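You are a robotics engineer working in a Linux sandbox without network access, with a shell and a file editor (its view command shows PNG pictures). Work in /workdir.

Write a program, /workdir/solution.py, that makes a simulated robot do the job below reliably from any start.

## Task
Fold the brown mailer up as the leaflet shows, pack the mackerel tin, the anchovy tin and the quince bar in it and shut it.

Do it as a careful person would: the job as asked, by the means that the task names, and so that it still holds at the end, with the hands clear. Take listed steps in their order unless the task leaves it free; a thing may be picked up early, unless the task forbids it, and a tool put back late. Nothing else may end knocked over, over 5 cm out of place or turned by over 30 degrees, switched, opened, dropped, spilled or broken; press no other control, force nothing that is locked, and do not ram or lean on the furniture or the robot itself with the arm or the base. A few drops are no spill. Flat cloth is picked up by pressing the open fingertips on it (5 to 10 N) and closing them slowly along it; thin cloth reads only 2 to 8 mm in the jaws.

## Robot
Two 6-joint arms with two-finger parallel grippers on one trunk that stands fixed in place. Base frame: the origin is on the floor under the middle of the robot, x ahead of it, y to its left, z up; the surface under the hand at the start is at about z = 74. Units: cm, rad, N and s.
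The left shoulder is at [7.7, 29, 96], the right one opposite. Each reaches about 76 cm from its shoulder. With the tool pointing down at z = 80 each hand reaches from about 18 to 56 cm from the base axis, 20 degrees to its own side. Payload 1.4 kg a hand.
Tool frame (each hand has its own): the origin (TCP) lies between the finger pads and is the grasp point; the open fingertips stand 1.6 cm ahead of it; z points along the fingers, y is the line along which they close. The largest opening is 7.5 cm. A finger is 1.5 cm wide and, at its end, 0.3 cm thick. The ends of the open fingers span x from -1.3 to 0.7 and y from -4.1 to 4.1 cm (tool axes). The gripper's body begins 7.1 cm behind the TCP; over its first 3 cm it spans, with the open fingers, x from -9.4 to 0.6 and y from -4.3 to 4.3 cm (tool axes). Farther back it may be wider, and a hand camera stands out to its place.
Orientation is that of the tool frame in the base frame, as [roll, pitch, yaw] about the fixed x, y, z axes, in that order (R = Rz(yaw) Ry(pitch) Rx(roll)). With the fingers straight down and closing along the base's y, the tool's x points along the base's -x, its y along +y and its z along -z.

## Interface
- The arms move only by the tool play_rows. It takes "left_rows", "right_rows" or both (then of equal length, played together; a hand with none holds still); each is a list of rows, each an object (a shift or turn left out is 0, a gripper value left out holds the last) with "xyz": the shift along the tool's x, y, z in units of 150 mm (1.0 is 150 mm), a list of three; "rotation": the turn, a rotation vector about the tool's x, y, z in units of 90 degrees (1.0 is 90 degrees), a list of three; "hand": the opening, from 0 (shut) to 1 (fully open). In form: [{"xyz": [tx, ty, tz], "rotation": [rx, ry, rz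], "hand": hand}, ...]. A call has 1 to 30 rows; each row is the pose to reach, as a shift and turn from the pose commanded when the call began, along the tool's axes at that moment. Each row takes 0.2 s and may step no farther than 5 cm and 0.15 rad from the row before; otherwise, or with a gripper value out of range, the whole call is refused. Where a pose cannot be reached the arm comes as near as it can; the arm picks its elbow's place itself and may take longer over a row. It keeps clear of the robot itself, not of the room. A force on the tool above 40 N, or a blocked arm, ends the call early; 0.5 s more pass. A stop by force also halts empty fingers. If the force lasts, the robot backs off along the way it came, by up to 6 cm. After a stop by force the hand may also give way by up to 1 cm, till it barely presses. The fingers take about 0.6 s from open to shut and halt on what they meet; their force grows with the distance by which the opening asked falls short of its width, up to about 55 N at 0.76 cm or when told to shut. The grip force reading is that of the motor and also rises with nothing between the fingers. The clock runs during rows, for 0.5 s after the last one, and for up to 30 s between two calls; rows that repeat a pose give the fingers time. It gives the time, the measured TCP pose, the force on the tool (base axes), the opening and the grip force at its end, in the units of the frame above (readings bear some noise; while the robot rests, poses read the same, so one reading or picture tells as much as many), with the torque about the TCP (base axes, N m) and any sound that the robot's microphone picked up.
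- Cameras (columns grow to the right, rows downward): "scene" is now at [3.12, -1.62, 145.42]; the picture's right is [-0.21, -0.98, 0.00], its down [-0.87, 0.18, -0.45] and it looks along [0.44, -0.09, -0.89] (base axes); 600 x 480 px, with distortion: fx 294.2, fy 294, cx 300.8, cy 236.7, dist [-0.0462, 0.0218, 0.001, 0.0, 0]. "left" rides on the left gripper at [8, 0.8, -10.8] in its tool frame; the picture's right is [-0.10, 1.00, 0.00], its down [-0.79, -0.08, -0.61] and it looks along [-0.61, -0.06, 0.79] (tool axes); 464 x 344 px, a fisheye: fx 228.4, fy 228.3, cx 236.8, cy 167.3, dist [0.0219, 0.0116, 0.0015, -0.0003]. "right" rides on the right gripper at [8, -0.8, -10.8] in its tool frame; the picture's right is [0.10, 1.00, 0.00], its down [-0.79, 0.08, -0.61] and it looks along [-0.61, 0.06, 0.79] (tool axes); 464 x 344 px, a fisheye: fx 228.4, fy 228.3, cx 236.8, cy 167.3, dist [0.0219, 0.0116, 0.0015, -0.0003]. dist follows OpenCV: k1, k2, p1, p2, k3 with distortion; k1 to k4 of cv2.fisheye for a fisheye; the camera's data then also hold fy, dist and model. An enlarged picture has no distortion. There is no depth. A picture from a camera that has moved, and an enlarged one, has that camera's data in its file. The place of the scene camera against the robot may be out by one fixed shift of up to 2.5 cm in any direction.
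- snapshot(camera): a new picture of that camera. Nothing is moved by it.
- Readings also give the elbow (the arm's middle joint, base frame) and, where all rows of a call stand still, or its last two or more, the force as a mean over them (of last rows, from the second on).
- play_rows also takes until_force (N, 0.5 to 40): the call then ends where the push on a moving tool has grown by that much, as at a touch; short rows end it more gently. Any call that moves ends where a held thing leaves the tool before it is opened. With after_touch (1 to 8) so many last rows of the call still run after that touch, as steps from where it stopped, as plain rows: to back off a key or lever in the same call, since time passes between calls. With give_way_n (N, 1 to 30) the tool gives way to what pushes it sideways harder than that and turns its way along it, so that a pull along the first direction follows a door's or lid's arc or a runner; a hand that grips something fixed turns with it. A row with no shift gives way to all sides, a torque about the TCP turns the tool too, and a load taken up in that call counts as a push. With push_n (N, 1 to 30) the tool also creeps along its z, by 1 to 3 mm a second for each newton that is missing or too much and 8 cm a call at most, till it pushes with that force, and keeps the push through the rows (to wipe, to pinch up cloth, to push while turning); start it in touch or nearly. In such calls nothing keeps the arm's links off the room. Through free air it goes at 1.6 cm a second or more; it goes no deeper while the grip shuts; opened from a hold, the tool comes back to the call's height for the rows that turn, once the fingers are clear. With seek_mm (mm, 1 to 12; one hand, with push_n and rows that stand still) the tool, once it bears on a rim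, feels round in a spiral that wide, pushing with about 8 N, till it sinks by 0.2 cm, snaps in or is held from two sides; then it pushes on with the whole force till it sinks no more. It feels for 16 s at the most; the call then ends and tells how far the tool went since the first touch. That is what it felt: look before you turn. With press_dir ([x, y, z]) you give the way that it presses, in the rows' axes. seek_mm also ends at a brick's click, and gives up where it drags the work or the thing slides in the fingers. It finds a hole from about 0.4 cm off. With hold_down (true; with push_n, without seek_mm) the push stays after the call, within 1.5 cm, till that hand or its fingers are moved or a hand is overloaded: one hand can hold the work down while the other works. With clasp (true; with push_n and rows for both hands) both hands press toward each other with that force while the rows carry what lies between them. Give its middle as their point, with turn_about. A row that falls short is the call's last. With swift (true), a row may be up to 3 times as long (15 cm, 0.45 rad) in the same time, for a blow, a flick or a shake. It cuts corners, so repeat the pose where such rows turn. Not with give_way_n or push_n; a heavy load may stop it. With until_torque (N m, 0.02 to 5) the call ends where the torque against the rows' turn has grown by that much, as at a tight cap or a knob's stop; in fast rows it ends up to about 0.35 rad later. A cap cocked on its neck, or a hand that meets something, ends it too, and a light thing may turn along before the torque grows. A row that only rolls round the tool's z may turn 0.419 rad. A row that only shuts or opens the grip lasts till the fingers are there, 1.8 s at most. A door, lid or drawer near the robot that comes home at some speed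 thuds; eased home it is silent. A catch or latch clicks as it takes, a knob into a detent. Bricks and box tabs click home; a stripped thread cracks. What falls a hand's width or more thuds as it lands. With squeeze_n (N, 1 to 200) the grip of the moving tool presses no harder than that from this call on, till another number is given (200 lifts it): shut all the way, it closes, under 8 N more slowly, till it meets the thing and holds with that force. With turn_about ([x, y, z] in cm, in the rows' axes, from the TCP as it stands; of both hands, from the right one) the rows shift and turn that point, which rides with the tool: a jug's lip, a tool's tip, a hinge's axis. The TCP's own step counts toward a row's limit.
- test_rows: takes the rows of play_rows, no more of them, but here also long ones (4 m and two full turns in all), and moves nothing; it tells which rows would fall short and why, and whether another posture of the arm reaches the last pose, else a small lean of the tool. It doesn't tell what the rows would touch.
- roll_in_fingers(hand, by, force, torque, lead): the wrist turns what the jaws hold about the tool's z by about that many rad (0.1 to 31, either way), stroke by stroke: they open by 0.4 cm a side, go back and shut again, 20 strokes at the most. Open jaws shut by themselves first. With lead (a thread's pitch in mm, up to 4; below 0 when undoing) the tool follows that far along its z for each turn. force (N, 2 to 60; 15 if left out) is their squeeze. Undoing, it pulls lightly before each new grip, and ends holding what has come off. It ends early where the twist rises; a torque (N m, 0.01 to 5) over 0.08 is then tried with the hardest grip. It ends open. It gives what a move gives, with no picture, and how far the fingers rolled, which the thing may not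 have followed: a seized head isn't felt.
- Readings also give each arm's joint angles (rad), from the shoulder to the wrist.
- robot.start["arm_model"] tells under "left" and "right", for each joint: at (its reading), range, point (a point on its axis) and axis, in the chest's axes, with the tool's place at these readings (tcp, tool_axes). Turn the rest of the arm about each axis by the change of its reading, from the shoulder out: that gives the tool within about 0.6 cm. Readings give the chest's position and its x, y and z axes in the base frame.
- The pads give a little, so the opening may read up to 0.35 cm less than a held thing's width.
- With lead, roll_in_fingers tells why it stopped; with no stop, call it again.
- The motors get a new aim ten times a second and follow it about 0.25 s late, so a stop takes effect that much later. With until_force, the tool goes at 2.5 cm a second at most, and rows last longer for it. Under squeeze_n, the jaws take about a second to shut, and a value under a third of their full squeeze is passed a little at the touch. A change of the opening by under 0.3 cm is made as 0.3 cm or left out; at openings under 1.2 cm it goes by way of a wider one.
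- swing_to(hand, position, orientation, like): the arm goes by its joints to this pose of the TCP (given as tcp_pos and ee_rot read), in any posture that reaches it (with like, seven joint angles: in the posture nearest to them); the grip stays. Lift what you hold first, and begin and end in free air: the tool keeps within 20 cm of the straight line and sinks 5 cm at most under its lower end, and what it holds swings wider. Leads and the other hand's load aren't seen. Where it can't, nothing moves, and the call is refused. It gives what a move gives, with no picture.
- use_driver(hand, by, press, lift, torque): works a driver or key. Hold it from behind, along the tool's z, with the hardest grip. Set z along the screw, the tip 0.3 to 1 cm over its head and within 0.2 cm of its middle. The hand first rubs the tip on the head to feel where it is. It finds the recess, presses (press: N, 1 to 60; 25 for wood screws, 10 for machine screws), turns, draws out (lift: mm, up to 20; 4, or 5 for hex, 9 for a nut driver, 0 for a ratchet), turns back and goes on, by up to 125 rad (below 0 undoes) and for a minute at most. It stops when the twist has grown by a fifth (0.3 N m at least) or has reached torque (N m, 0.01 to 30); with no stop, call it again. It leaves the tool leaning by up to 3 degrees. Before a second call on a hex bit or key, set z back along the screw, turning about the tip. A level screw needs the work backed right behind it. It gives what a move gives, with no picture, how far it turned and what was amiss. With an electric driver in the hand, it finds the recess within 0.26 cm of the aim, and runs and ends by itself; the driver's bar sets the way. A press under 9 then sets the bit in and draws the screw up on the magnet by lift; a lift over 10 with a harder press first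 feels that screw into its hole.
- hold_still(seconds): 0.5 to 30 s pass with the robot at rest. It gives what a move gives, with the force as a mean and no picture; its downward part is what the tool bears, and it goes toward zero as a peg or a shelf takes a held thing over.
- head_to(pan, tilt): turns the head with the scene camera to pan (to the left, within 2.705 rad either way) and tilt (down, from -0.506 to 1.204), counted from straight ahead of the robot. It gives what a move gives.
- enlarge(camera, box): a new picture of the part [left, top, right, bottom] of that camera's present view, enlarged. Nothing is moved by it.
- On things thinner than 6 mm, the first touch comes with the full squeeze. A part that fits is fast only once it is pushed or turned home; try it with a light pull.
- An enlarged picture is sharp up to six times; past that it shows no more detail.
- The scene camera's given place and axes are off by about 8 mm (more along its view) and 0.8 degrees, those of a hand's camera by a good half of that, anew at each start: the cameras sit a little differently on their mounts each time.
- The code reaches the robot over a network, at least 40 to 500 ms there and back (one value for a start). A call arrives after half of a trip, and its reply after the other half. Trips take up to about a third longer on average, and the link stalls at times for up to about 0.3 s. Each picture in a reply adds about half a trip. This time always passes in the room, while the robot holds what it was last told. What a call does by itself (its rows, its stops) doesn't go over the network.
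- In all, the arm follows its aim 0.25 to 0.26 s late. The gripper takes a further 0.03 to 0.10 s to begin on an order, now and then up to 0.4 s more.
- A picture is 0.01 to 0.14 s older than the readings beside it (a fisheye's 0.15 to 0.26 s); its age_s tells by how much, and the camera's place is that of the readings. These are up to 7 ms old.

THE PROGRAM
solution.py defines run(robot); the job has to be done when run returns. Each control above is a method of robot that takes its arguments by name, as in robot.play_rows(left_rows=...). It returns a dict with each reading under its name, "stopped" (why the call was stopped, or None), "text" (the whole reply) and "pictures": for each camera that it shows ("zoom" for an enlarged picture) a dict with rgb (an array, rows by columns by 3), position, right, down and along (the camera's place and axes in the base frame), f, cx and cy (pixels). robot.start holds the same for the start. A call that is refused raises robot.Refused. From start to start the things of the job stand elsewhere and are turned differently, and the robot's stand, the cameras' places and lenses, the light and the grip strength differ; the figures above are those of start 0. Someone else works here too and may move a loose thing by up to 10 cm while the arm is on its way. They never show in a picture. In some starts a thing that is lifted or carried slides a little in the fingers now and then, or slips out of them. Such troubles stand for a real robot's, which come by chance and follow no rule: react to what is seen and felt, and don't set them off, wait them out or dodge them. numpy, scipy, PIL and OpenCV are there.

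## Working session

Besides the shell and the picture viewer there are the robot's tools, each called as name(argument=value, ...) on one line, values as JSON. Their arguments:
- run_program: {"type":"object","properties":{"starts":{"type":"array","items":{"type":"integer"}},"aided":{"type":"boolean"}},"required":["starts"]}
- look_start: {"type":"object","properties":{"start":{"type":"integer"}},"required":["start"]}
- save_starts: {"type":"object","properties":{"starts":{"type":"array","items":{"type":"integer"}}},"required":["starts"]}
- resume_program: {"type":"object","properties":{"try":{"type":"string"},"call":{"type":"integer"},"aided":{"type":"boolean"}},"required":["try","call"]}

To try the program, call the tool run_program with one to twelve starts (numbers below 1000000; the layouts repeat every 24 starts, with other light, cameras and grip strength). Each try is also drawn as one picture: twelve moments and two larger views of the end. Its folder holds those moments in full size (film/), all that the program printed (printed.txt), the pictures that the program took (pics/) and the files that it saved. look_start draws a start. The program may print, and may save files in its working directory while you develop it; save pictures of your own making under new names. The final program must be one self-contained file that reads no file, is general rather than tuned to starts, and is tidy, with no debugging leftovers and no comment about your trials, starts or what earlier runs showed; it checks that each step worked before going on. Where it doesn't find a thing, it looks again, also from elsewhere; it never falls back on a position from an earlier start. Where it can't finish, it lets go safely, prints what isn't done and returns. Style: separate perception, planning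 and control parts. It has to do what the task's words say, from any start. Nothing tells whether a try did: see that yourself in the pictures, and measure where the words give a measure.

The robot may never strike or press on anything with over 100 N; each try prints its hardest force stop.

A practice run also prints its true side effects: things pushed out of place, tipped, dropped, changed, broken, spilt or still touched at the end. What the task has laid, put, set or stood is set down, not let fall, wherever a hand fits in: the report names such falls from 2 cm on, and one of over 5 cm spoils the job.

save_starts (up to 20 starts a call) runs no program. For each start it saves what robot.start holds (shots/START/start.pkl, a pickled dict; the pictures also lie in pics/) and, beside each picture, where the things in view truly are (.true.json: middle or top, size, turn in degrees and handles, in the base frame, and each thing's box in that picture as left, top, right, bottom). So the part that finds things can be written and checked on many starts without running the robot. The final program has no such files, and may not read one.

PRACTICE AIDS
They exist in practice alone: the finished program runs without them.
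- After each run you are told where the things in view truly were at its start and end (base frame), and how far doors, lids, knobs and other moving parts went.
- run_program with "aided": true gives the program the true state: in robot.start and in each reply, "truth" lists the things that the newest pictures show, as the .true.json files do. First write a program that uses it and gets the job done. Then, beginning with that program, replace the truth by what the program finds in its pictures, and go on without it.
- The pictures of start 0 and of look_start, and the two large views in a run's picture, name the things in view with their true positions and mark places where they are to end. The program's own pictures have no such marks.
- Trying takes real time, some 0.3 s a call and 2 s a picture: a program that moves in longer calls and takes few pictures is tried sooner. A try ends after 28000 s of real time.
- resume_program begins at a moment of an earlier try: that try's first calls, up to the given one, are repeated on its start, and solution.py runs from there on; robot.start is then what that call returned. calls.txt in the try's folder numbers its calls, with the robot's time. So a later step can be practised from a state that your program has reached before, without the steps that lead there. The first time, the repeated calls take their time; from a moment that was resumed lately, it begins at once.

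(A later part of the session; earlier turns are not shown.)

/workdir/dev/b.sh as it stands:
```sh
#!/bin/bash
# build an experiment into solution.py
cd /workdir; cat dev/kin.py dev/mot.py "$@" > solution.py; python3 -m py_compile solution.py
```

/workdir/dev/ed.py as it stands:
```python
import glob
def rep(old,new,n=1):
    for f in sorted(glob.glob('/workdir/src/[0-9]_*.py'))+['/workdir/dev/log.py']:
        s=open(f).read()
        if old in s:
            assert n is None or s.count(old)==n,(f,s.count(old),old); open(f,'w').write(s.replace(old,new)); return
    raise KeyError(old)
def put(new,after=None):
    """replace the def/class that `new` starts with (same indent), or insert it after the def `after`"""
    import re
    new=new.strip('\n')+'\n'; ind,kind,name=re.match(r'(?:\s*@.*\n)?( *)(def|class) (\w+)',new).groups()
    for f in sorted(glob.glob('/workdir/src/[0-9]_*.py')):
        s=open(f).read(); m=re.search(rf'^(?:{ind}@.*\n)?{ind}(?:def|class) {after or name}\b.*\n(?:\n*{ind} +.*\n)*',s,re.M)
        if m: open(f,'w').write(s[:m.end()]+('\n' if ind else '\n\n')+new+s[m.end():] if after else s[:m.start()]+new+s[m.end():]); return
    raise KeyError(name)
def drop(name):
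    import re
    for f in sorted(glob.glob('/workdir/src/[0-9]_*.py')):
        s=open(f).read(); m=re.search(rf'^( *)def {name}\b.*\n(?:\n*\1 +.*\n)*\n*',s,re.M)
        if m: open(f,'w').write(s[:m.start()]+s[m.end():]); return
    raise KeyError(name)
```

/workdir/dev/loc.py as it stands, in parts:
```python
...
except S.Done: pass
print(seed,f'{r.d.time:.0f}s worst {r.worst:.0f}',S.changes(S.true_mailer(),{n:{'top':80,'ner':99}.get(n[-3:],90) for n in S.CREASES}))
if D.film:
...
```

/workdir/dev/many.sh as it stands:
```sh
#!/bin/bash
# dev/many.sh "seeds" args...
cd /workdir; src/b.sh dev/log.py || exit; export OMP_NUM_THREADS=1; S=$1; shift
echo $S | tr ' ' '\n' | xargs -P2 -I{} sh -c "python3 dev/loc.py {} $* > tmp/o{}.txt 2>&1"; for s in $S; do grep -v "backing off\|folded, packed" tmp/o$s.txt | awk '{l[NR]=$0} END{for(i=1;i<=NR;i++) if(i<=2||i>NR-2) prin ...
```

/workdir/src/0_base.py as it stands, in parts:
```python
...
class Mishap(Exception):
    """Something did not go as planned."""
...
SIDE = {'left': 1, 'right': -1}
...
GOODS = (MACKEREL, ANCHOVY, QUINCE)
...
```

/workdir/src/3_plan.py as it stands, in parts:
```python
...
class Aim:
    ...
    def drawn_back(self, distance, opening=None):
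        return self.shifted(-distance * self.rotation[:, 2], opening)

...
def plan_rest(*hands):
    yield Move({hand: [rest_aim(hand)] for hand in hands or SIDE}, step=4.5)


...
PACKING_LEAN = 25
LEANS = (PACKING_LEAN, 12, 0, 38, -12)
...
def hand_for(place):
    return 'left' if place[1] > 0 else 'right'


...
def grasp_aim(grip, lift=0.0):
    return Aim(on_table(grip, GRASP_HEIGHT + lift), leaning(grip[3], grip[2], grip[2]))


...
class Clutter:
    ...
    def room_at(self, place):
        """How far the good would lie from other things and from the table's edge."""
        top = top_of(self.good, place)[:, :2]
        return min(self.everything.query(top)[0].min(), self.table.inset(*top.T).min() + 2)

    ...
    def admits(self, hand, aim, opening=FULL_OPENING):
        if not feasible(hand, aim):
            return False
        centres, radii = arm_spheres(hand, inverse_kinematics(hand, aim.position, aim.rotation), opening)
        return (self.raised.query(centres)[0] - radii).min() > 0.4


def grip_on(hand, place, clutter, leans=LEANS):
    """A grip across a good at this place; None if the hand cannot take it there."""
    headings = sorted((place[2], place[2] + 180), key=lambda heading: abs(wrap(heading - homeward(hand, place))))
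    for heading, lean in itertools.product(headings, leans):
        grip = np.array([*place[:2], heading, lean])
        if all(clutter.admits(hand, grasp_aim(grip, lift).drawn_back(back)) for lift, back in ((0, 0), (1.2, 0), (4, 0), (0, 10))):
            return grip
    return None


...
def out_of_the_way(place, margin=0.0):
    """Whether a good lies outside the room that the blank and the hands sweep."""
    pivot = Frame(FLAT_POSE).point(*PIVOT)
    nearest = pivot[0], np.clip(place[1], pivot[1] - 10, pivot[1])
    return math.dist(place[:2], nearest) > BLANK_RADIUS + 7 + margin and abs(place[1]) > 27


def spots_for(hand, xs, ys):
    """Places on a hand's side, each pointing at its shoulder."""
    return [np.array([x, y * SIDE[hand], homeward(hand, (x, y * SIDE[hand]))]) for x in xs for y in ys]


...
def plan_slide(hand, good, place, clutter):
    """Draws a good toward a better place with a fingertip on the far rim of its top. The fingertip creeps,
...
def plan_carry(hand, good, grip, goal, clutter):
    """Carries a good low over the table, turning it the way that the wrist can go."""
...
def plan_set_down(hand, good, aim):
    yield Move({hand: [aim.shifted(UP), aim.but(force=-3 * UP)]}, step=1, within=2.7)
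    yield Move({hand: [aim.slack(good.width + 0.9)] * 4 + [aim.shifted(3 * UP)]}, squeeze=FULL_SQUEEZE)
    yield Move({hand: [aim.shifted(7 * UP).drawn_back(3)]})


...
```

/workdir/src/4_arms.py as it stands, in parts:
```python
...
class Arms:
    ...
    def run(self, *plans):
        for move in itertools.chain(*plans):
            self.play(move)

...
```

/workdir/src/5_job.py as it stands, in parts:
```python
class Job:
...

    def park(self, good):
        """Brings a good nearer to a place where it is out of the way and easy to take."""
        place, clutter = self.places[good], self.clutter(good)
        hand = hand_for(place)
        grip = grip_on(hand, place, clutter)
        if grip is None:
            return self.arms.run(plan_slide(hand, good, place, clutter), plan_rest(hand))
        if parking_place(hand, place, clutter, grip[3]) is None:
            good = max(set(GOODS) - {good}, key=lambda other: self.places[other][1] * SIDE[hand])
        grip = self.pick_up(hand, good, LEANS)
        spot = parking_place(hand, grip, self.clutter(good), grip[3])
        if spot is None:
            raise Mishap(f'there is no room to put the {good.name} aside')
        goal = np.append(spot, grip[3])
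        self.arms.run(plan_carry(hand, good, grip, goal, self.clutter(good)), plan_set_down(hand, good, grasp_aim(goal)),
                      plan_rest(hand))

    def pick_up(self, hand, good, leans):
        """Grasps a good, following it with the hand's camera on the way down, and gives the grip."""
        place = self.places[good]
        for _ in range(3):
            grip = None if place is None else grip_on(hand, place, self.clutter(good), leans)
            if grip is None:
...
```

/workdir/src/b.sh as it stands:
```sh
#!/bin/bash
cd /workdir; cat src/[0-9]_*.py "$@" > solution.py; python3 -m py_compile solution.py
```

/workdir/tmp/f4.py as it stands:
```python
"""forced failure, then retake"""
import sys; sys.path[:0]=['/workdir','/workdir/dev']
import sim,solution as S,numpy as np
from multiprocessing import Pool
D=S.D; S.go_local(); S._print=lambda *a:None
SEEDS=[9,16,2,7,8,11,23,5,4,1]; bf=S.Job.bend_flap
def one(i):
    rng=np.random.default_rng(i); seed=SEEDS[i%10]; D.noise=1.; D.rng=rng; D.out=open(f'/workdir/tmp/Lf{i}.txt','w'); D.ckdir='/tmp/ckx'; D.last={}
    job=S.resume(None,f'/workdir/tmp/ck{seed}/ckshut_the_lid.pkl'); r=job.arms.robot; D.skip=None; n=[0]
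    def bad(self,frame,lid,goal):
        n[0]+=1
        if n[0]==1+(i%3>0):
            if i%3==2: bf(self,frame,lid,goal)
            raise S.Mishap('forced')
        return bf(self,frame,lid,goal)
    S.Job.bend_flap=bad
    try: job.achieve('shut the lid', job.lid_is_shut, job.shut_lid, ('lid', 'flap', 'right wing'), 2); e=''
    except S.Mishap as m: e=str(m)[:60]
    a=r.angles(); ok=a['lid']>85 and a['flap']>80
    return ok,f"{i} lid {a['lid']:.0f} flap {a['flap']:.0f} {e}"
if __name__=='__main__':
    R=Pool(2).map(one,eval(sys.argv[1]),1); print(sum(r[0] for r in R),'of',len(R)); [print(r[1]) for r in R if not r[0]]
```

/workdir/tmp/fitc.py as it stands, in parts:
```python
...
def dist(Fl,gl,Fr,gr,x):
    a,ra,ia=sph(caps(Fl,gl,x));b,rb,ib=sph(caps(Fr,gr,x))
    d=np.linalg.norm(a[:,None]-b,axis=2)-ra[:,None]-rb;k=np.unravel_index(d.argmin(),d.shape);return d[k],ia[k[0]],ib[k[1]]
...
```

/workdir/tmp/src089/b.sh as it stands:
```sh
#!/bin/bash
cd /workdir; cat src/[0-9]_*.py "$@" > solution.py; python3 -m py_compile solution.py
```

```bash
cd /workdir && sed -i "s/S.changes(S.true_mailer(),{n:{'top':80,'ner':99}.get(n\[-3:\],90) for n in S.CREASES})/S.changes(S.true_mailer(),{n:{'top':80,'ner':99}.get(n[-3:],90)*('raise' not in D.until) for n in S.CREASES})/" dev/loc.py; dev/lg 0 0 24 150 | head -14; echo; dev/lg 0 134 142 | head -5; echo; grep -h "set_down1\|slide3\|approach0 box" tmp/L9.txt | head -9 | cut -c1-120;  grep -h "set_down0\|approach0 box" tmp/L20.txt | head -5 | cut -c1-120; grep -h "set_down0" tmp/L9.txt | head -5 | cut -c1-60
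```

```text
== measure the arms (call 2, 5s)
== lay the blank ready (call 2, 5s)
3 approach0 box 42.2,1.6,-140 m:50.4,32.3,1.0,-24 a:36.5,24.1,0.9,-176 q:37.9,-48.6,0.9,59 |l -6.7,-23.2,9.7
   stop force 40
5 straddle0 |l -6.8,-22.9,5.2 d3.3,-2.0,3.5   l.cam>plate:39
!! Trying to lay the blank ready: force 40.
12 approach0 |l -6.7,-23.2,9.7
   stop force 40
14 straddle0 |l -6.8,-22.9,5.2 d3.3,-2.0,3.5   l.cam>plate:39
!! Trying to lay the blank ready: force 40.
21 approach0 |l -6.7,-23.2,9.7
   stop force 40
23 straddle0 |l -6.8,-22.9,5.2 d3.3,-2.0,3.5   l.cam>plate:39
!! Trying to lay the blank ready: force 40.

139 approach0 |l -6.7,-23.2,9.7
   stop force 40
141 straddle0 |l -6.8,-22.9,5.2 d3.3,-2.0,3.5   l.cam>plate:39
!! Trying to lay the blank ready: force 40.
   stop stopped in row 5 (x): the held thing left the tool

3 approach0 box 51.2,-0.8,128 m:74.0,9.0,1.0,-155 a:46.6,27.8,0.9,113 q:52.6,-44.1,0.9,29 |l 30.0,-14.8,9.3 d0.6,0.3,-0.
13 set_down1 a:51.4,40.2,0.9,-168 |l 32.2,-25.3,2.8 d-0.2,0.4,-0.6 w5.47   
20 slide3 |l -2.1,-23.3,8.6 d-0.3,0.3,-0.4   
26 slide3 |l 1.1,-22.9,8.2 d-0.1,0.4,-0.8   
32 slide3 |l 3.9,-22.7,8.3 d-0.1,0.4,-0.7   
39 slide3 |l 6.7,-22.4,8.0 d-0.1,0.5,-1.0   
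53 set_down1 a:51.3,40.2,0.9,-167 |l 32.2,-25.3,2.8 d-0.1,0.4,-0.6 w5.47   
67 set_down1 a:51.2,40.3,0.9,-167 |l 32.3,-25.3,2.8 d-0.1,0.4,-0.6 w5.47   
82 set_down1 a:51.2,40.3,0.9,-167 |l 32.3,-25.3,2.8 d-0.1,0.4,-0.6 w5.47   
3 approach0 box 37.6,6.4,-111 m:41.3,43.1,1.0,139 a:30.7,32.0,0.9,-8 q:54.0,-20.6,0.9,-65 |l -36.5,-14.0,9.1 d0.6,-0.4,-
12 set_down0 m:38.6,43.3,1.1,-158 |l -34.8,-12.4,0.5 d0.4,-0.5,0.2 w5.37   
26 set_down0 m:38.4,43.3,1.1,-158 |l -34.9,-12.4,0.5 d0.3,-0.5,0.2 w5.37   
41 set_down0 m:38.1,43.2,1.1,-158 |l -34.7,-12.6,0.6 d0.5,-0.7,0.2 w5.37   
56 set_down0 m:38.2,43.2,1.1,-158 |l -34.7,-12.6,0.6 d0.4,-0.7,0.2 w5.37   
12 set_down0 a:50.8,40.1,1.0,-168 |l 32.4,-24.8,0.6 d0.1,0.9
52 set_down0 a:50.7,40.1,1.0,-167 |l 32.5,-24.8,0.5 d0.1,0.9
66 set_down0 a:50.7,40.1,1.0,-167 |l 32.5,-24.8,0.6 d0.1,0.9
81 set_down0 a:50.7,40.2,1.0,-167 |l 32.5,-24.8,0.6 d0.2,0.9
96 set_down0 a:50.7,40.2,1.0,-167 |l 32.6,-24.8,0.6 d0.2,0.8
```

```bash
cd /workdir && cat > tmp/e6.py <<'E'
from ed import *
rep("""        if all(clutter.admits(hand, grasp_aim(grip, lift).drawn_back(back)) for lift, back in ((0, 0), (1.2, 0), (4, 0), (0, 10))):
""","""        if all(clutter.admits(hand, grasp_aim(grip, lift).drawn_back(back))
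               for lift, back in ((0, 0), (1.2, 0), (4, 0), (2.3, 3.3), (1.2, 6.7), (0, 10))):
""")
put('''
def parking_places(hand, place, clutter, lean):
    """The free places out of the way, at either end of the hand's easy reach, the nearest first."""
    spots = sorted(spots_for(hand, (38, 39.5, 51.5, 53.5), np.arange(39, 54, 1.5)), key=lambda spot: math.dist(spot[:2], place[:2]))
    return [spot for spot in spots if out_of_the_way(spot, 1.8) and clutter.room_at(spot) > 2
            and all(grip_on(hand, spot, clutter, [one]) is not None for one in {lean, PACKING_LEAN})]
''',after='parking_place')
drop('parking_place')
put('''
    def park(self, good):
        """Brings a good nearer to a place where it is out of the way and easy to take, or makes room for it."""
        place, clutter = self.places[good], self.clutter(good)
        hand = hand_for(place)
        grip = grip_on(hand, place, clutter)
        if grip is None:
            self.arms.run(plan_slide(hand, good, place, clutter))
        elif parking_places(hand, place, clutter, grip[3]):
            self.put_aside(hand, good, 0)
        else:
            self.put_aside(hand, max(set(GOODS) - {good}, key=lambda other: self.places[other][1] * SIDE[hand]), -1)
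        self.arms.run(plan_rest(hand))

    def put_aside(self, hand, good, choice):
        grip, clutter = self.pick_up(hand, good, LEANS), self.clutter(good)
        spots = parking_places(hand, grip, clutter, grip[3])
        if not spots:
            raise Mishap(f'there is no room to put the {good.name} aside')
        goal = np.append(spots[choice], grip[3])
        self.arms.run(plan_carry(hand, good, grip, goal, clutter), plan_set_down(hand, good, grasp_aim(goal)))
''')
E
./py tmp/e6.py && time dev/many.sh "0 9 20 12 18 3 7 22" to=raise_the_front | cut -c1-110 | paste -sd'|'; for s in 0 9 20 12 18 3 7 22; do echo -n "$s:$(grep -c ' grasp2' tmp/L$s.txt)g$(grep -c ' slide2' tmp/L$s.txt)s "; done
```

```text
0 110s worst 18 box 41.5,12.1,-176 |9 164s worst 25 box 41.9,12.1,178 |20 101s worst 18 box 41.1,11.9,-175 |12 194s worst 24 box 42.0,12.0,177 |18 133s worst 18 box 41.2,12.0,-177 |3 241s worst 20 box 41.7,12.1,-176 |7 87s worst 25 box 40.8,12.0,-176 |22 84s worst 17 box 41.1,11.8,-175 
0:2g0s 9:3g4s 20:3g0s 12:2g4s 18:3g2s 3:3g0s 7:2g0s 22:2g0s 
real	0m53.632s
user	1m38.182s
sys	0m0.316s
```

```bash
cd /workdir && time timeout 570 dev/many.sh "1 2 4 5 16 23" | cut -c1-130; grep -h "right_wall[34]" tmp/L{1,2,4,5,16,23}.txt | cut -c1-60 | grep B=
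```

```text
1 113 Trying to turn the box: the right fingers stand 0.07 cm apart, which does not fit the front wall.
1 122 Trying to turn the box: the right fingers stand 0.09 cm apart, which does not fit the front wall.
1 131 Trying to turn the box: the right fingers stand 0.09 cm apart, which does not fit the front wall.
1 594s worst 28 box 41.0,0.8,-81 F=85 rw=94 
2 111 Trying to turn the box: the left fingers stand 0.09 cm apart, which does not fit the front wall.
2 120 Trying to turn the box: the left fingers stand 0.09 cm apart, which does not fit the front wall.
2 611s worst 29 box 41.5,0.9,-84 F=85 rw=94 
4 571s worst 29 box 41.6,2.9,-80 F=85 rw=95 
5 142 Trying to fold the left ears in: a hand fell short of its aim.
5 190 Trying to lift the right wall: a hand fell short of its aim.
5 642s worst 30 box 41.8,0.0,-83 F=85 lw=95 rw=98 
16 95 Trying to turn the box: the left fingers stand 0.08 cm apart, which does not fit the front wall.
16 641s worst 29 box 41.7,0.5,-85 F=85 Ld=93 Tk=86 lw=94 rw=97 
23 85 Trying to turn the box: the left fingers stand 0.09 cm apart, which does not fit the front wall.
23 95 Trying to turn the box: the left fingers stand 0.09 cm apart, which does not fit the front wall.
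23 572s worst 28 box 41.1,1.4,-80 F=85 lw=95 rw=98 
166 right_wall3 B=87 |r 10.8,0.3,10.2 w2.87   
real	3m5.975s
user	6m3.799s
sys	0m0.384s
```

```bash
cd /workdir && grep -B4 "^!!" tmp/L5.txt | cut -c1-200; sed -n 125,151p dev/sim.py | grep -n "reach" | cut -c1-250; src/b.sh dev/log.py
```

```text
140 press1 |r 4.1,-1.5,0.5   
141 fold_ear0 |l -12.2,10.4,2.9   
    hand out of reach row 16: would meet the other arm
142 fold_ear1 B=87 lbe=149 |l -7.4,4.6,2.8 d-1.6,-1.0,0.2   
!! Trying to fold the left ears in: a hand fell short of its aim.
--
188 lift_side0 |r 28.3,-0.9,11.2   
189 lift_side1 box 39.0,-1.1,-98 z2.5 t10 B=90 |l -3.3,-6.0,6.9 w0.26   
    hand out of reach row 1: would meet the plate
190 lift_side2 F=86 |r 20.9,-2.6,0.9   
!! Trying to lift the right wall: a hand fell short of its aim.
--
376 press_lid_home5 Ld=90 Tk=89 |r 6.1,-3.4,6.5 |l -3.1,4.1,6.7   
377 press_lid_home6 |l -6.1,4.0,12.3   
378 press_lid_home7 |r 9.3,-3.5,12.0 d0.0,-0.3,-0.6   
379 rest0 |l -43.3,-9.5,19.9 |r 40.0,-19.3,19.8   
!! The mailer is folded, packed and shut.
10:                if to[h] is None or (to[h]<Q_LO-.01).any() or (to[h]>Q_HI+.01).any(): why=f'{h} hand out of reach row {i} {new[h][0].round(1)} {None if to[h] is None else to[h].round(2)}'
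13:                if arm_gap(*sp)<s.gap: why=f'hand out of reach row {i}: would meet the other arm'
14:                if min(map(plate_gap,sp))<.5: why=f'hand out of reach row {i}: would meet the plate'
```

run_program(starts=[32,35,38,39,41,44,46,53], aided=true)

```text
start 32: the program ran to its end; ended at 761 s after 410 calls; force stops 0; side effects: none; picture: runs/090_start32/film.png
truly, at the start (base frame, cm): brown mailer middle [44.0, 5.7, 74.1], turned -47.0 degrees; mackerel tin middle [52.9, 52.7, 75.0], turned -80.0 degrees; brown mailer inside top [44.3, 5.9, 74.3], turned -47.0 degrees; anchovy tin middle [65.7, 40.0, 74.9], turned 6.0 degrees; quince bar middle [58.4, -36.2, 74.9], turned 4.0 degrees; brown mailer left inner wall middle [30.1, 20.6, 74.1], turned to 0.0 degrees (shut 90.0, open 0.0); brown mailer left wall top middle [32.4, 18.1, 74.1], turned to 0.0 degrees (shut 90.0, open 0.0); brown mailer left outer wall middle [34.8, 15.5, 74.1], turned to 0.0 degrees (shut 90.0, open 0.0); brown mailer left back ear middle [42.1, 21.5, 74.1], turned to 0.0 degrees (shut 90.0, open 0.0); brown mailer left front ear middle [28.4, 8.6, 74.1], turned to -0.0 degrees (shut 90.0, open 0.0); brown mailer front wall middle [37.0, -0.8, 74.1], turned to 0.0 degrees (shut 90.0, open 0.0); brown mailer left lid wing middle [50.1, 27.1, 74.1], turned to 0.0 degrees (shut 90.0, open 0.0); brown mailer right front ear middle [45.9, -10.2, 74.1], turned to -0.0 degrees (shut 90.0, open 0.0); brown mailer back wall middle [51.0, 12.2, 74.1], turned to -0.0 degrees (shut 90.0, open 0.0); brown mailer lid middle [57.9, 18.6, 74.1], turned to 0.0 degrees (shut 90.0, open 0.0); brown mailer right outer wall middle [53.2, -4.2, 74.1],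 turned to 0.0 degrees (shut 90.0, open 0.0)
truly, at the end (base frame, cm): brown mailer middle [41.9, 0.1, 74.1], turned -84.0 degrees; brown mailer left wall top middle [40.9, 10.1, 80.5], turned to 80.6 degrees (shut 90.0, open 0.0); brown mailer left outer wall middle [40.9, 10.4, 77.3], turned to 89.6 degrees (shut 90.0, open 0.0); brown mailer right wall top middle [42.9, -9.9, 80.5], turned to 80.9 degrees (shut 90.0, open 0.0); brown mailer left inner wall middle [40.9, 9.7, 77.5], turned to 98.7 degrees (shut 90.0, open 0.0); brown mailer left lid wing middle [41.0, 9.0, 77.9], turned to 95.5 degrees (shut 90.0, open 0.0); brown mailer right outer wall middle [42.9, -10.2, 77.3], turned to 89.6 degrees (shut 90.0, open 0.0); brown mailer right inner wall middle [42.9, -9.5, 77.5], turned to 98.4 degrees (shut 90.0, open 0.0); brown mailer right lid wing middle [42.7, -8.5, 77.9], turned to 103.3 degrees (shut 90.0, open 0.0)
truly, parts that move: brown mailer left inner wall turns from 90 (shut) to 0 (open) degrees: 0 at the start, 0 to 109.6 on the way, 98.7 at the end; brown mailer left wall top turns from 90 (shut) to 0 (open) degrees: 0 at the start, 0 to 99.2 on the way, 80.6 at the end; brown mailer left outer wall turns from 90 (shut) to 0 (open) degrees: 0 at the start, 0 to 90.4 on the way, 89.6 at the end; brown mailer left back ear turns from 90 (shut) to 0 (open) degrees: 0 at the start, -31.5 to 172 on the way, 89.6 at the end; brown mailer left front ear turns from 90 (shut) to 0 (open) degrees: -0 at the start, -31 to 168 on the way, 89.6 at the end; brown mailer front wall turns from 90 (shut) to 0 (open) degrees: 0 at the start, 0 to 150.1 on the way, 89.2 at the end; brown mailer left lid wing turns from 90 (shut) to 0 (open) degrees: 0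 at the start, 0 to 172 on the way, 95.5 at the end; brown mailer right front ear turns from 90 (shut) to 0 (open) degrees: -0 at the start, -31 to 172 on the way, 89.6 at the end
116 Trying to raise the front wall: the left fingers stand 0.0 cm apart, which does not fit the front wall.
410 The mailer is folded, packed and shut.

start 35: the program ran to its end; ended at 827 s after 440 calls; force stops 0; side effects: none; picture: runs/090_start35/film.png
truly, at the start (base frame, cm): brown mailer middle [48.5, 2.8, 74.1], turned -147.0 degrees; mackerel tin middle [49.8, 32.2, 75.0], turned 148.0 degrees; brown mailer inside top [48.8, 2.5, 74.3], turned -147.0 degrees; anchovy tin middle [64.1, 35.7, 74.9], turned 128.0 degrees; quince bar middle [39.9, -20.4, 74.9], turned 61.0 degrees; brown mailer right inner wall middle [31.4, -8.2, 74.1], turned to 0.0 degrees (shut 90.0, open 0.0); brown mailer right wall top middle [34.3, -6.4, 74.1], turned to 0.0 degrees (shut 90.0, open 0.0); brown mailer right outer wall middle [37.2, -4.5, 74.1], turned to 0.0 degrees (shut 90.0, open 0.0); brown mailer right front ear middle [32.6, 3.8, 74.1], turned to -0.0 degrees (shut 90.0, open 0.0); brown mailer right back ear middle [42.8, -12.1, 74.1], turned to 0.0 degrees (shut 90.0, open 0.0); brown mailer front wall middle [43.4, 10.8, 74.1], turned to 0.0 degrees (shut 90.0, open 0.0); brown mailer right lid wing middle [49.2, -19.5, 74.1], turned to 0.0 degrees (shut 90.0, open 0.0); brown mailer back wall middle [53.7, -5.2, 74.1], turned to -0.0 degrees (shut 90.0, open 0.0); brown mailer lid middle [58.8, -13.1, 74.1], turned to 0.0 degrees (shut 90.0, open 0.0); brown mailer left front ear middle [54.2, 17.7, 74.1], turned to -0.0 degrees (shut 90.0, open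 0.0); brown mailer left outer wall middle [59.9, 10.1, 74.1], turned to 0.0 degrees (shut 90.0, open 0.0)
truly, at the end (base frame, cm): brown mailer middle [42.3, 0.2, 74.1], turned -86.0 degrees; brown mailer left wall top middle [41.6, 10.2, 80.5], turned to 79.9 degrees (shut 90.0, open 0.0); brown mailer right wall top middle [42.9, -9.8, 80.5], turned to 80.7 degrees (shut 90.0, open 0.0); brown mailer left outer wall middle [41.6, 10.5, 77.3], turned to 89.6 degrees (shut 90.0, open 0.0); brown mailer right outer wall middle [43.0, -10.1, 77.3], turned to 89.6 degrees (shut 90.0, open 0.0); brown mailer left inner wall middle [41.6, 9.8, 77.5], turned to 99.3 degrees (shut 90.0, open 0.0); brown mailer left lid wing middle [41.6, 9.2, 77.9], turned to 95.0 degrees (shut 90.0, open 0.0); brown mailer right inner wall middle [42.9, -9.4, 77.5], turned to 98.6 degrees (shut 90.0, open 0.0); brown mailer right lid wing middle [42.8, -8.4, 77.9], turned to 103.3 degrees (shut 90.0, open 0.0)
truly, parts that move: brown mailer right inner wall turns from 90 (shut) to 0 (open) degrees: 0 at the start, 0 to 110.4 on the way, 98.6 at the end; brown mailer right wall top turns from 90 (shut) to 0 (open) degrees: 0 at the start, 0 to 99.2 on the way, 80.7 at the end; brown mailer right outer wall turns from 90 (shut) to 0 (open) degrees: 0 at the start, -0.5 to 90.4 on the way, 89.6 at the end; brown mailer right front ear turns from 90 (shut) to 0 (open) degrees: -0 at the start, -29.9 to 172 on the way, 89.6 at the end; brown mailer right back ear turns from 90 (shut) to 0 (open) degrees: 0 at the start, -30.1 to 169.5 on the way, 89.6 at the end; brown mailer front wall turns from 90 (shut) to 0 (open) degrees: 0 at the start, -0.3 to 149.7 on the way, 89.2 at the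 end; brown mailer right lid wing turns from 90 (shut) to 0 (open) degrees: 0 at the start, 0 to 172 on the way, 103.3 at the end; brown mailer back wall turns from 90 (shut) to 0 (open) degrees: -0 at the start, -0 to 149.9 on the way, 91.2 at the end
440 The mailer is folded, packed and shut.

start 38: the program ran to its end; ended at 790 s after 438 calls; force stops 0; side effects: none; picture: runs/090_start38/film.png
truly, at the start (base frame, cm): brown mailer middle [39.9, 8.4, 74.1], turned -51.0 degrees; mackerel tin middle [51.2, 43.2, 75.0], turned -78.0 degrees; brown mailer inside top [40.2, 8.7, 74.3], turned -51.0 degrees; anchovy tin middle [35.6, 39.2, 74.9], turned 57.0 degrees; quince bar middle [42.0, -26.9, 74.9], turned -54.0 degrees; brown mailer front wall middle [32.5, 2.4, 74.1], turned to 0.0 degrees (shut 90.0, open 0.0); brown mailer right front ear middle [40.6, -7.5, 74.1], turned to -0.0 degrees (shut 90.0, open 0.0); brown mailer left front ear middle [24.4, 12.4, 74.1], turned to -0.0 degrees (shut 90.0, open 0.0); brown mailer left inner wall middle [27.0, 24.2, 74.1], turned to 0.0 degrees (shut 90.0, open 0.0); brown mailer left wall top middle [29.1, 21.6, 74.1], turned to 0.0 degrees (shut 90.0, open 0.0); brown mailer left outer wall middle [31.3, 18.9, 74.1], turned to 0.0 degrees (shut 90.0, open 0.0); brown mailer right outer wall middle [48.4, -2.1, 74.1], turned to 0.0 degrees (shut 90.0, open 0.0); brown mailer left back ear middle [39.1, 24.3, 74.1], turned to 0.0 degrees (shut 90.0, open 0.0); brown mailer right wall top middle [50.6, -4.8, 74.1], turned to 0.0 degrees (shut 90.0, open 0.0); brown mailer right inner wall middle [52.7, -7.4, 74.1], turned to 0.0 degrees (shut 90.0, open 0.0); brown mailer left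 lid wing middle [47.4, 29.4, 74.1], turned to 0.0 degrees (shut 90.0, open 0.0)
truly, at the end (base frame, cm): brown mailer middle [42.0, -0.2, 74.1], turned -85.0 degrees; brown mailer left wall top middle [41.2, 9.8, 80.5], turned to 80.7 degrees (shut 90.0, open 0.0); brown mailer right wall top middle [42.8, -10.2, 80.5], turned to 81.8 degrees (shut 90.0, open 0.0); brown mailer left outer wall middle [41.2, 10.1, 77.3], turned to 89.6 degrees (shut 90.0, open 0.0); brown mailer left inner wall middle [41.2, 9.4, 77.5], turned to 98.6 degrees (shut 90.0, open 0.0); brown mailer right outer wall middle [42.8, -10.5, 77.3], turned to 89.6 degrees (shut 90.0, open 0.0); brown mailer left lid wing middle [41.3, 8.7, 77.9], turned to 95.7 degrees (shut 90.0, open 0.0); brown mailer right inner wall middle [42.8, -9.8, 77.4], turned to 97.5 degrees (shut 90.0, open 0.0); brown mailer right lid wing middle [42.7, -8.9, 77.9], turned to 103.3 degrees (shut 90.0, open 0.0)
truly, parts that move: brown mailer front wall turns from 90 (shut) to 0 (open) degrees: 0 at the start, 0 to 150.2 on the way, 89.3 at the end; brown mailer right front ear turns from 90 (shut) to 0 (open) degrees: -0 at the start, -31.5 to 172 on the way, 89.6 at the end; brown mailer left front ear turns from 90 (shut) to 0 (open) degrees: -0 at the start, -31.5 to 171.8 on the way, 89.6 at the end; brown mailer left inner wall turns from 90 (shut) to 0 (open) degrees: 0 at the start, 0 to 108.4 on the way, 98.6 at the end; brown mailer left wall top turns from 90 (shut) to 0 (open) degrees: 0 at the start, 0 to 99.2 on the way, 80.7 at the end; brown mailer left outer wall turns from 90 (shut) to 0 (open) degrees: 0 at the start, 0 to 90.4 on the way, 89.6 at the end; brown mailer right outer wall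 turns from 90 (shut) to 0 (open) degrees: 0 at the start, 0 to 90.4 on the way, 89.6 at the end; brown mailer left back ear turns from 90 (shut) to 0 (open) degrees: 0 at the start, -30.5 to 172 on the way, 89.6 at the end
299 Trying to pack the mackerel tin: the mackerel tin is no longer where it was seen.
438 The mailer is folded, packed and shut.

start 39: the program ran to its end; ended at 729 s after 410 calls; force stops 0; side effects: none; picture: runs/090_start39/film.png
truly, at the start (base frame, cm): brown mailer middle [39.9, 6.1, 74.1], turned -94.0 degrees; mackerel tin middle [35.8, 42.4, 75.0], turned 137.0 degrees; brown mailer inside top [40.3, 6.1, 74.3], turned -94.0 degrees; anchovy tin middle [52.7, 38.8, 74.9], turned -65.0 degrees; quince bar middle [59.5, -16.2, 74.9], turned 51.0 degrees; brown mailer left front ear middle [31.3, 19.6, 74.1], turned to -0.0 degrees (shut 90.0, open 0.0); brown mailer left inner wall middle [41.2, 26.5, 74.1], turned to 0.0 degrees (shut 90.0, open 0.0); brown mailer right front ear middle [29.6, -6.1, 74.1], turned to -0.0 degrees (shut 90.0, open 0.0); brown mailer left wall top middle [41.0, 23.1, 74.1], turned to 0.0 degrees (shut 90.0, open 0.0); brown mailer left outer wall middle [40.7, 19.6, 74.1], turned to 0.0 degrees (shut 90.0, open 0.0); brown mailer front wall middle [30.4, 6.8, 74.1], turned to 0.0 degrees (shut 90.0, open 0.0); brown mailer right outer wall middle [39.0, -7.3, 74.1], turned to 0.0 degrees (shut 90.0, open 0.0); brown mailer right wall top middle [38.8, -10.8, 74.1], turned to 0.0 degrees (shut 90.0, open 0.0); brown mailer right inner wall middle [38.5, -14.2, 74.1], turned to 0.0 degrees (shut 90.0, open 0.0); brown mailer left back ear middle [50.1, 18.4, 74.1], turned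 to 0.0 degrees (shut 90.0, open 0.0); brown mailer right back ear middle [48.4, -7.3, 74.1], turned to 0.0 degrees (shut 90.0, open 0.0)
truly, at the end (base frame, cm): brown mailer middle [42.7, 0.8, 74.1], turned -88.0 degrees; brown mailer left wall top middle [42.4, 10.8, 80.5], turned to 79.9 degrees (shut 90.0, open 0.0); brown mailer left outer wall middle [42.4, 11.2, 77.3], turned to 89.6 degrees (shut 90.0, open 0.0); brown mailer right wall top middle [43.0, -9.2, 80.5], turned to 81.5 degrees (shut 90.0, open 0.0); brown mailer left inner wall middle [42.4, 10.5, 77.5], turned to 99.3 degrees (shut 90.0, open 0.0); brown mailer left lid wing middle [42.5, 9.8, 77.9], turned to 95.3 degrees (shut 90.0, open 0.0); brown mailer right outer wall middle [43.0, -9.5, 77.3], turned to 89.6 degrees (shut 90.0, open 0.0); brown mailer right inner wall middle [43.0, -8.8, 77.4], turned to 97.8 degrees (shut 90.0, open 0.0); brown mailer right lid wing middle [43.0, -7.8, 77.9], turned to 103.3 degrees (shut 90.0, open 0.0)
truly, parts that move: brown mailer left front ear turns from 90 (shut) to 0 (open) degrees: -0 at the start, -29.4 to 172 on the way, 89.6 at the end; brown mailer left inner wall turns from 90 (shut) to 0 (open) degrees: 0 at the start, 0 to 109.5 on the way, 99.3 at the end; brown mailer right front ear turns from 90 (shut) to 0 (open) degrees: -0 at the start, -29.4 to 172 on the way, 89.6 at the end; brown mailer left wall top turns from 90 (shut) to 0 (open) degrees: 0 at the start, 0 to 99.2 on the way, 79.9 at the end; brown mailer left outer wall turns from 90 (shut) to 0 (open) degrees: 0 at the start, 0 to 90.4 on the way, 89.6 at the end; brown mailer front wall turns from 90 (shut) to 0 (open) degrees: 0 at the start, 0 to 149.5 on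 the way, 89.3 at the end; brown mailer right outer wall turns from 90 (shut) to 0 (open) degrees: 0 at the start, -0.1 to 90.4 on the way, 89.6 at the end; brown mailer right wall top turns from 90 (shut) to 0 (open) degrees: 0 at the start, 0 to 99.2 on the way, 81.5 at the end
410 The mailer is folded, packed and shut.

start 41: the program ran to its end; ended at 813 s after 410 calls; force stops 0; side effects: none; picture: runs/090_start41/film.png
truly, at the start (base frame, cm): brown mailer middle [39.4, -6.4, 74.1], turned -131.0 degrees; brown mailer inside top [39.7, -6.7, 74.3], turned -131.0 degrees; anchovy tin middle [37.1, 20.5, 74.9], turned 46.0 degrees; quince bar middle [51.3, -39.5, 74.9], turned -132.0 degrees; brown mailer left front ear middle [40.7, 9.5, 74.1], turned to -0.0 degrees (shut 90.0, open 0.0); brown mailer front wall middle [32.2, -0.1, 74.1], turned to 0.0 degrees (shut 90.0, open 0.0); brown mailer right front ear middle [23.8, -9.9, 74.1], turned to -0.0 degrees (shut 90.0, open 0.0); brown mailer right outer wall middle [30.5, -16.6, 74.1], turned to 0.0 degrees (shut 90.0, open 0.0); brown mailer left outer wall middle [48.2, 3.8, 74.1], turned to 0.0 degrees (shut 90.0, open 0.0); brown mailer right wall top middle [28.2, -19.2, 74.1], turned to 0.0 degrees (shut 90.0, open 0.0); brown mailer left wall top middle [50.5, 6.4, 74.1], turned to 0.0 degrees (shut 90.0, open 0.0); brown mailer right inner wall middle [25.9, -21.8, 74.1], turned to 0.0 degrees (shut 90.0, open 0.0); brown mailer left inner wall middle [52.8, 9.0, 74.1], turned to 0.0 degrees (shut 90.0, open 0.0); brown mailer right back ear middle [38.0, -22.3, 74.1], turned to 0.0 degrees (shut 90.0, open 0.0); brown mailer back wall middle [46.6, -12.7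, 74.1], turned to -0.0 degrees (shut 90.0, open 0.0); brown mailer left back ear middle [54.9, -2.9, 74.1], turned to 0.0 degrees (shut 90.0, open 0.0)
truly, at the end (base frame, cm): brown mailer middle [42.0, 1.0, 74.1], turned -85.0 degrees; brown mailer left wall top middle [41.2, 10.9, 80.5], turned to 80.3 degrees (shut 90.0, open 0.0); brown mailer left outer wall middle [41.1, 11.3, 77.3], turned to 89.6 degrees (shut 90.0, open 0.0); brown mailer right wall top middle [42.9, -9.0, 80.5], turned to 80.6 degrees (shut 90.0, open 0.0); brown mailer left inner wall middle [41.2, 10.6, 77.5], turned to 98.9 degrees (shut 90.0, open 0.0); brown mailer left lid wing middle [41.3, 9.9, 77.9], turned to 95.5 degrees (shut 90.0, open 0.0); brown mailer right outer wall middle [42.9, -9.3, 77.3], turned to 89.6 degrees (shut 90.0, open 0.0); brown mailer right inner wall middle [42.9, -8.6, 77.5], turned to 98.7 degrees (shut 90.0, open 0.0); brown mailer right lid wing middle [42.8, -7.7, 77.9], turned to 103.3 degrees (shut 90.0, open 0.0)
truly, parts that move: brown mailer left front ear turns from 90 (shut) to 0 (open) degrees: -0 at the start, -29.8 to 172 on the way, 89.6 at the end; brown mailer front wall turns from 90 (shut) to 0 (open) degrees: 0 at the start, -0.1 to 149.7 on the way, 89.3 at the end; brown mailer right front ear turns from 90 (shut) to 0 (open) degrees: -0 at the start, -29.8 to 172 on the way, 89.6 at the end; brown mailer right outer wall turns from 90 (shut) to 0 (open) degrees: 0 at the start, 0 to 90.4 on the way, 89.6 at the end; brown mailer left outer wall turns from 90 (shut) to 0 (open) degrees: 0 at the start, 0 to 90.4 on the way, 89.6 at the end; brown mailer right wall top turns from 90 (shut) to 0 (open) degrees: 0 at the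 start, -0.1 to 99.1 on the way, 80.6 at the end; brown mailer left wall top turns from 90 (shut) to 0 (open) degrees: 0 at the start, 0 to 99.3 on the way, 80.3 at the end; brown mailer right inner wall turns from 90 (shut) to 0 (open) degrees: 0 at the start, 0 to 110.6 on the way, 98.7 at the end
410 The mailer is folded, packed and shut.

start 44: the program ran to its end; ended at 813 s after 429 calls; force stops 0; side effects: none; picture: runs/090_start44/film.png
truly, at the start (base frame, cm): brown mailer middle [37.6, 6.3, 74.1], turned -111.0 degrees; mackerel tin middle [41.3, 43.1, 75.0], turned 139.0 degrees; brown mailer inside top [37.9, 6.1, 74.3], turned -111.0 degrees; anchovy tin middle [30.6, 32.0, 74.9], turned -8.0 degrees; quince bar middle [54.0, -20.5, 74.9], turned -65.0 degrees; brown mailer left front ear middle [33.5, 21.7, 74.1], turned to -0.0 degrees (shut 90.0, open 0.0); brown mailer left outer wall middle [42.5, 18.9, 74.1], turned to 0.0 degrees (shut 90.0, open 0.0); brown mailer left wall top middle [43.8, 22.1, 74.1], turned to 0.0 degrees (shut 90.0, open 0.0); brown mailer left inner wall middle [45.0, 25.3, 74.1], turned to 0.0 degrees (shut 90.0, open 0.0); brown mailer right front ear middle [24.1, -2.2, 74.1], turned to -0.0 degrees (shut 90.0, open 0.0); brown mailer front wall middle [28.7, 9.8, 74.1], turned to 0.0 degrees (shut 90.0, open 0.0); brown mailer right outer wall middle [32.6, -6.3, 74.1], turned to -0.0 degrees (shut 90.0, open 0.0); brown mailer right wall top middle [31.4, -9.5, 74.1], turned to 0.0 degrees (shut 90.0, open 0.0); brown mailer right inner wall middle [30.1, -12.7, 74.1], turned to 0.0 degrees (shut 90.0, open 0.0); brown mailer right back ear middle [41.6, -9.1, 74.1], turned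 to 0.0 degrees (shut 90.0, open 0.0); brown mailer left back ear middle [51.0, 14.8, 74.1], turned to 0.0 degrees (shut 90.0, open 0.0)
truly, at the end (base frame, cm): brown mailer middle [41.9, 0.5, 74.1], turned -88.0 degrees; brown mailer left wall top middle [41.6, 10.5, 80.5], turned to 80.3 degrees (shut 90.0, open 0.0); brown mailer right wall top middle [42.2, -9.5, 80.5], turned to 80.9 degrees (shut 90.0, open 0.0); brown mailer left outer wall middle [41.6, 10.9, 77.3], turned to 89.6 degrees (shut 90.0, open 0.0); brown mailer left inner wall middle [41.6, 10.1, 77.5], turned to 99.0 degrees (shut 90.0, open 0.0); brown mailer left lid wing middle [41.6, 9.5, 77.9], turned to 95.6 degrees (shut 90.0, open 0.0); brown mailer right outer wall middle [42.2, -9.8, 77.3], turned to 89.6 degrees (shut 90.0, open 0.0); brown mailer right inner wall middle [42.2, -9.1, 77.5], turned to 98.3 degrees (shut 90.0, open 0.0); brown mailer right lid wing middle [42.2, -8.1, 77.9], turned to 103.3 degrees (shut 90.0, open 0.0)
truly, parts that move: brown mailer left front ear turns from 90 (shut) to 0 (open) degrees: -0 at the start, -29 to 171.1 on the way, 89.6 at the end; brown mailer left outer wall turns from 90 (shut) to 0 (open) degrees: 0 at the start, 0 to 90.4 on the way, 89.6 at the end; brown mailer left wall top turns from 90 (shut) to 0 (open) degrees: 0 at the start, 0 to 98.8 on the way, 80.3 at the end; brown mailer left inner wall turns from 90 (shut) to 0 (open) degrees: 0 at the start, 0 to 108.6 on the way, 99 at the end; brown mailer right front ear turns from 90 (shut) to 0 (open) degrees: -0 at the start, -29 to 172 on the way, 89.6 at the end; brown mailer front wall turns from 90 (shut) to 0 (open) degrees: 0 at the start, 0 to 149.4 on the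 way, 89.3 at the end; brown mailer right outer wall turns from 90 (shut) to 0 (open) degrees: -0 at the start, -0 to 90.4 on the way, 89.6 at the end; brown mailer right wall top turns from 90 (shut) to 0 (open) degrees: 0 at the start, 0 to 98.6 on the way, 80.9 at the end
429 The mailer is folded, packed and shut.

start 46: the program ran to its end; ended at 831 s after 414 calls; force stops 0; side effects: none; picture: runs/090_start46/film.png
truly, at the start (base frame, cm): brown mailer middle [35.3, 8.9, 74.1], turned -97.0 degrees; mackerel tin middle [56.8, 31.5, 75.0], turned 109.0 degrees; brown mailer inside top [35.7, 8.8, 74.3], turned -97.0 degrees; anchovy tin middle [44.9, 49.8, 74.9], turned -91.0 degrees; quince bar middle [38.5, -35.3, 74.9], turned -4.0 degrees; brown mailer right front ear middle [24.5, -2.8, 74.1], turned to -0.0 degrees (shut 90.0, open 0.0); brown mailer left wall top middle [37.3, 25.7, 74.1], turned to 0.0 degrees (shut 90.0, open 0.0); brown mailer left outer wall middle [36.9, 22.3, 74.1], turned to 0.0 degrees (shut 90.0, open 0.0); brown mailer right outer wall middle [33.8, -4.6, 74.1], turned to 0.0 degrees (shut 90.0, open 0.0); brown mailer left inner wall middle [37.7, 29.1, 74.1], turned to 0.0 degrees (shut 90.0, open 0.0); brown mailer right wall top middle [33.4, -8.0, 74.1], turned to 0.0 degrees (shut 90.0, open 0.0); brown mailer left front ear middle [27.5, 22.7, 74.1], turned to -0.0 degrees (shut 90.0, open 0.0); brown mailer right inner wall middle [33.0, -11.4, 74.1], turned to 0.0 degrees (shut 90.0, open 0.0); brown mailer left back ear middle [46.2, 20.5, 74.1], turned to 0.0 degrees (shut 90.0, open 0.0); brown mailer front wall middle [25.9, 9.9, 74.1], turned to 0.0 degrees (shut 90.0, open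 0.0); brown mailer right back ear middle [43.2, -5.0, 74.1], turned to 0.0 degrees (shut 90.0, open 0.0)
truly, at the end (base frame, cm): brown mailer middle [42.7, 0.7, 74.1], turned -85.0 degrees; brown mailer left wall top middle [41.7, 10.6, 80.5], turned to 80.0 degrees (shut 90.0, open 0.0); brown mailer left outer wall middle [41.7, 11.0, 77.3], turned to 89.6 degrees (shut 90.0, open 0.0); brown mailer right wall top middle [43.6, -9.3, 80.5], turned to 80.9 degrees (shut 90.0, open 0.0); brown mailer left inner wall middle [41.8, 10.3, 77.5], turned to 99.2 degrees (shut 90.0, open 0.0); brown mailer left lid wing middle [41.8, 9.6, 77.9], turned to 95.8 degrees (shut 90.0, open 0.0); brown mailer right outer wall middle [43.6, -9.6, 77.3], turned to 89.6 degrees (shut 90.0, open 0.0); brown mailer right inner wall middle [43.6, -8.9, 77.5], turned to 98.4 degrees (shut 90.0, open 0.0); brown mailer right lid wing middle [43.5, -8.0, 77.9], turned to 103.3 degrees (shut 90.0, open 0.0)
truly, parts that move: brown mailer right front ear turns from 90 (shut) to 0 (open) degrees: -0 at the start, -30.4 to 172 on the way, 89.6 at the end; brown mailer left wall top turns from 90 (shut) to 0 (open) degrees: 0 at the start, 0 to 98.7 on the way, 80 at the end; brown mailer left outer wall turns from 90 (shut) to 0 (open) degrees: 0 at the start, 0 to 90.4 on the way, 89.6 at the end; brown mailer right outer wall turns from 90 (shut) to 0 (open) degrees: 0 at the start, 0 to 90.4 on the way, 89.6 at the end; brown mailer left inner wall turns from 90 (shut) to 0 (open) degrees: 0 at the start, 0 to 109.3 on the way, 99.2 at the end; brown mailer right wall top turns from 90 (shut) to 0 (open) degrees: 0 at the start, -0.1 to 99 on the way, 80.9 at the end; brown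 mailer left front ear turns from 90 (shut) to 0 (open) degrees: -0 at the start, -30.4 to 171.8 on the way, 89.6 at the end; brown mailer right inner wall turns from 90 (shut) to 0 (open) degrees: 0 at the start, 0 to 109.6 on the way, 98.4 at the end
414 The mailer is folded, packed and shut.

start 53: the program ran to its end; ended at 765 s after 432 calls; force stops 0; side effects: none; picture: runs/090_start53/film.png
truly, at the start (base frame, cm): brown mailer middle [39.7, -11.9, 74.1], turned -98.0 degrees; mackerel tin middle [59.6, 15.2, 75.0], turned -54.0 degrees; brown mailer inside top [40.1, -11.9, 74.3], turned -98.0 degrees; anchovy tin middle [41.6, 21.6, 74.9], turned -57.0 degrees; quince bar middle [48.9, -50.0, 74.9], turned 161.0 degrees; brown mailer right wall top middle [37.4, -28.7, 74.1], turned to 0.0 degrees (shut 90.0, open 0.0); brown mailer right outer wall middle [37.9, -25.2, 74.1], turned to 0.0 degrees (shut 90.0, open 0.0); brown mailer left front ear middle [32.2, 2.2, 74.1], turned to -0.0 degrees (shut 90.0, open 0.0); brown mailer right inner wall middle [36.9, -32.1, 74.1], turned to 0.0 degrees (shut 90.0, open 0.0); brown mailer right front ear middle [28.6, -23.3, 74.1], turned to -0.0 degrees (shut 90.0, open 0.0); brown mailer right back ear middle [47.3, -25.9, 74.1], turned to 0.0 degrees (shut 90.0, open 0.0); brown mailer front wall middle [30.3, -10.6, 74.1], turned to 0.0 degrees (shut 90.0, open 0.0); brown mailer left outer wall middle [41.6, 1.5, 74.1], turned to 0.0 degrees (shut 90.0, open 0.0); brown mailer left wall top middle [42.1, 4.9, 74.1], turned to 0.0 degrees (shut 90.0, open 0.0); brown mailer left inner wall middle [42.6, 8.3, 74.1], turned to 0.0 degrees (shut 90.0, open 0.0); brown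 mailer back wall middle [49.2, -13.2, 74.1], turned to -0.0 degrees (shut 90.0, open 0.0)
truly, at the end (base frame, cm): brown mailer middle [43.4, -0.2, 74.1], turned -87.0 degrees; brown mailer left wall top middle [42.9, 9.8, 80.5], turned to 80.4 degrees (shut 90.0, open 0.0); brown mailer left outer wall middle [42.9, 10.2, 77.3], turned to 89.6 degrees (shut 90.0, open 0.0); brown mailer right wall top middle [43.9, -10.2, 80.5], turned to 80.6 degrees (shut 90.0, open 0.0); brown mailer left inner wall middle [42.9, 9.5, 77.5], turned to 98.8 degrees (shut 90.0, open 0.0); brown mailer left lid wing middle [42.9, 8.8, 77.9], turned to 95.5 degrees (shut 90.0, open 0.0); brown mailer right outer wall middle [43.9, -10.5, 77.3], turned to 89.6 degrees (shut 90.0, open 0.0); brown mailer right inner wall middle [43.9, -9.8, 77.5], turned to 98.6 degrees (shut 90.0, open 0.0); brown mailer right lid wing middle [43.8, -8.8, 77.9], turned to 103.3 degrees (shut 90.0, open 0.0)
truly, parts that move: brown mailer right wall top turns from 90 (shut) to 0 (open) degrees: 0 at the start, 0 to 99 on the way, 80.6 at the end; brown mailer right outer wall turns from 90 (shut) to 0 (open) degrees: 0 at the start, 0 to 90.4 on the way, 89.6 at the end; brown mailer left front ear turns from 90 (shut) to 0 (open) degrees: -0 at the start, -28.6 to 171.9 on the way, 89.6 at the end; brown mailer right inner wall turns from 90 (shut) to 0 (open) degrees: 0 at the start, 0 to 109.6 on the way, 98.6 at the end; brown mailer right front ear turns from 90 (shut) to 0 (open) degrees: -0 at the start, -28.6 to 171.9 on the way, 89.6 at the end; brown mailer right back ear turns from 90 (shut) to 0 (open) degrees: 0 at the start, -30.3 to 172 on the way, 89.6 at the end; brown mailer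 front wall turns from 90 (shut) to 0 (open) degrees: 0 at the start, 0 to 149.3 on the way, 89.3 at the end; brown mailer left outer wall turns from 90 (shut) to 0 (open) degrees: 0 at the start, 0 to 90.4 on the way, 89.6 at the end
432 The mailer is folded, packed and shut.
```

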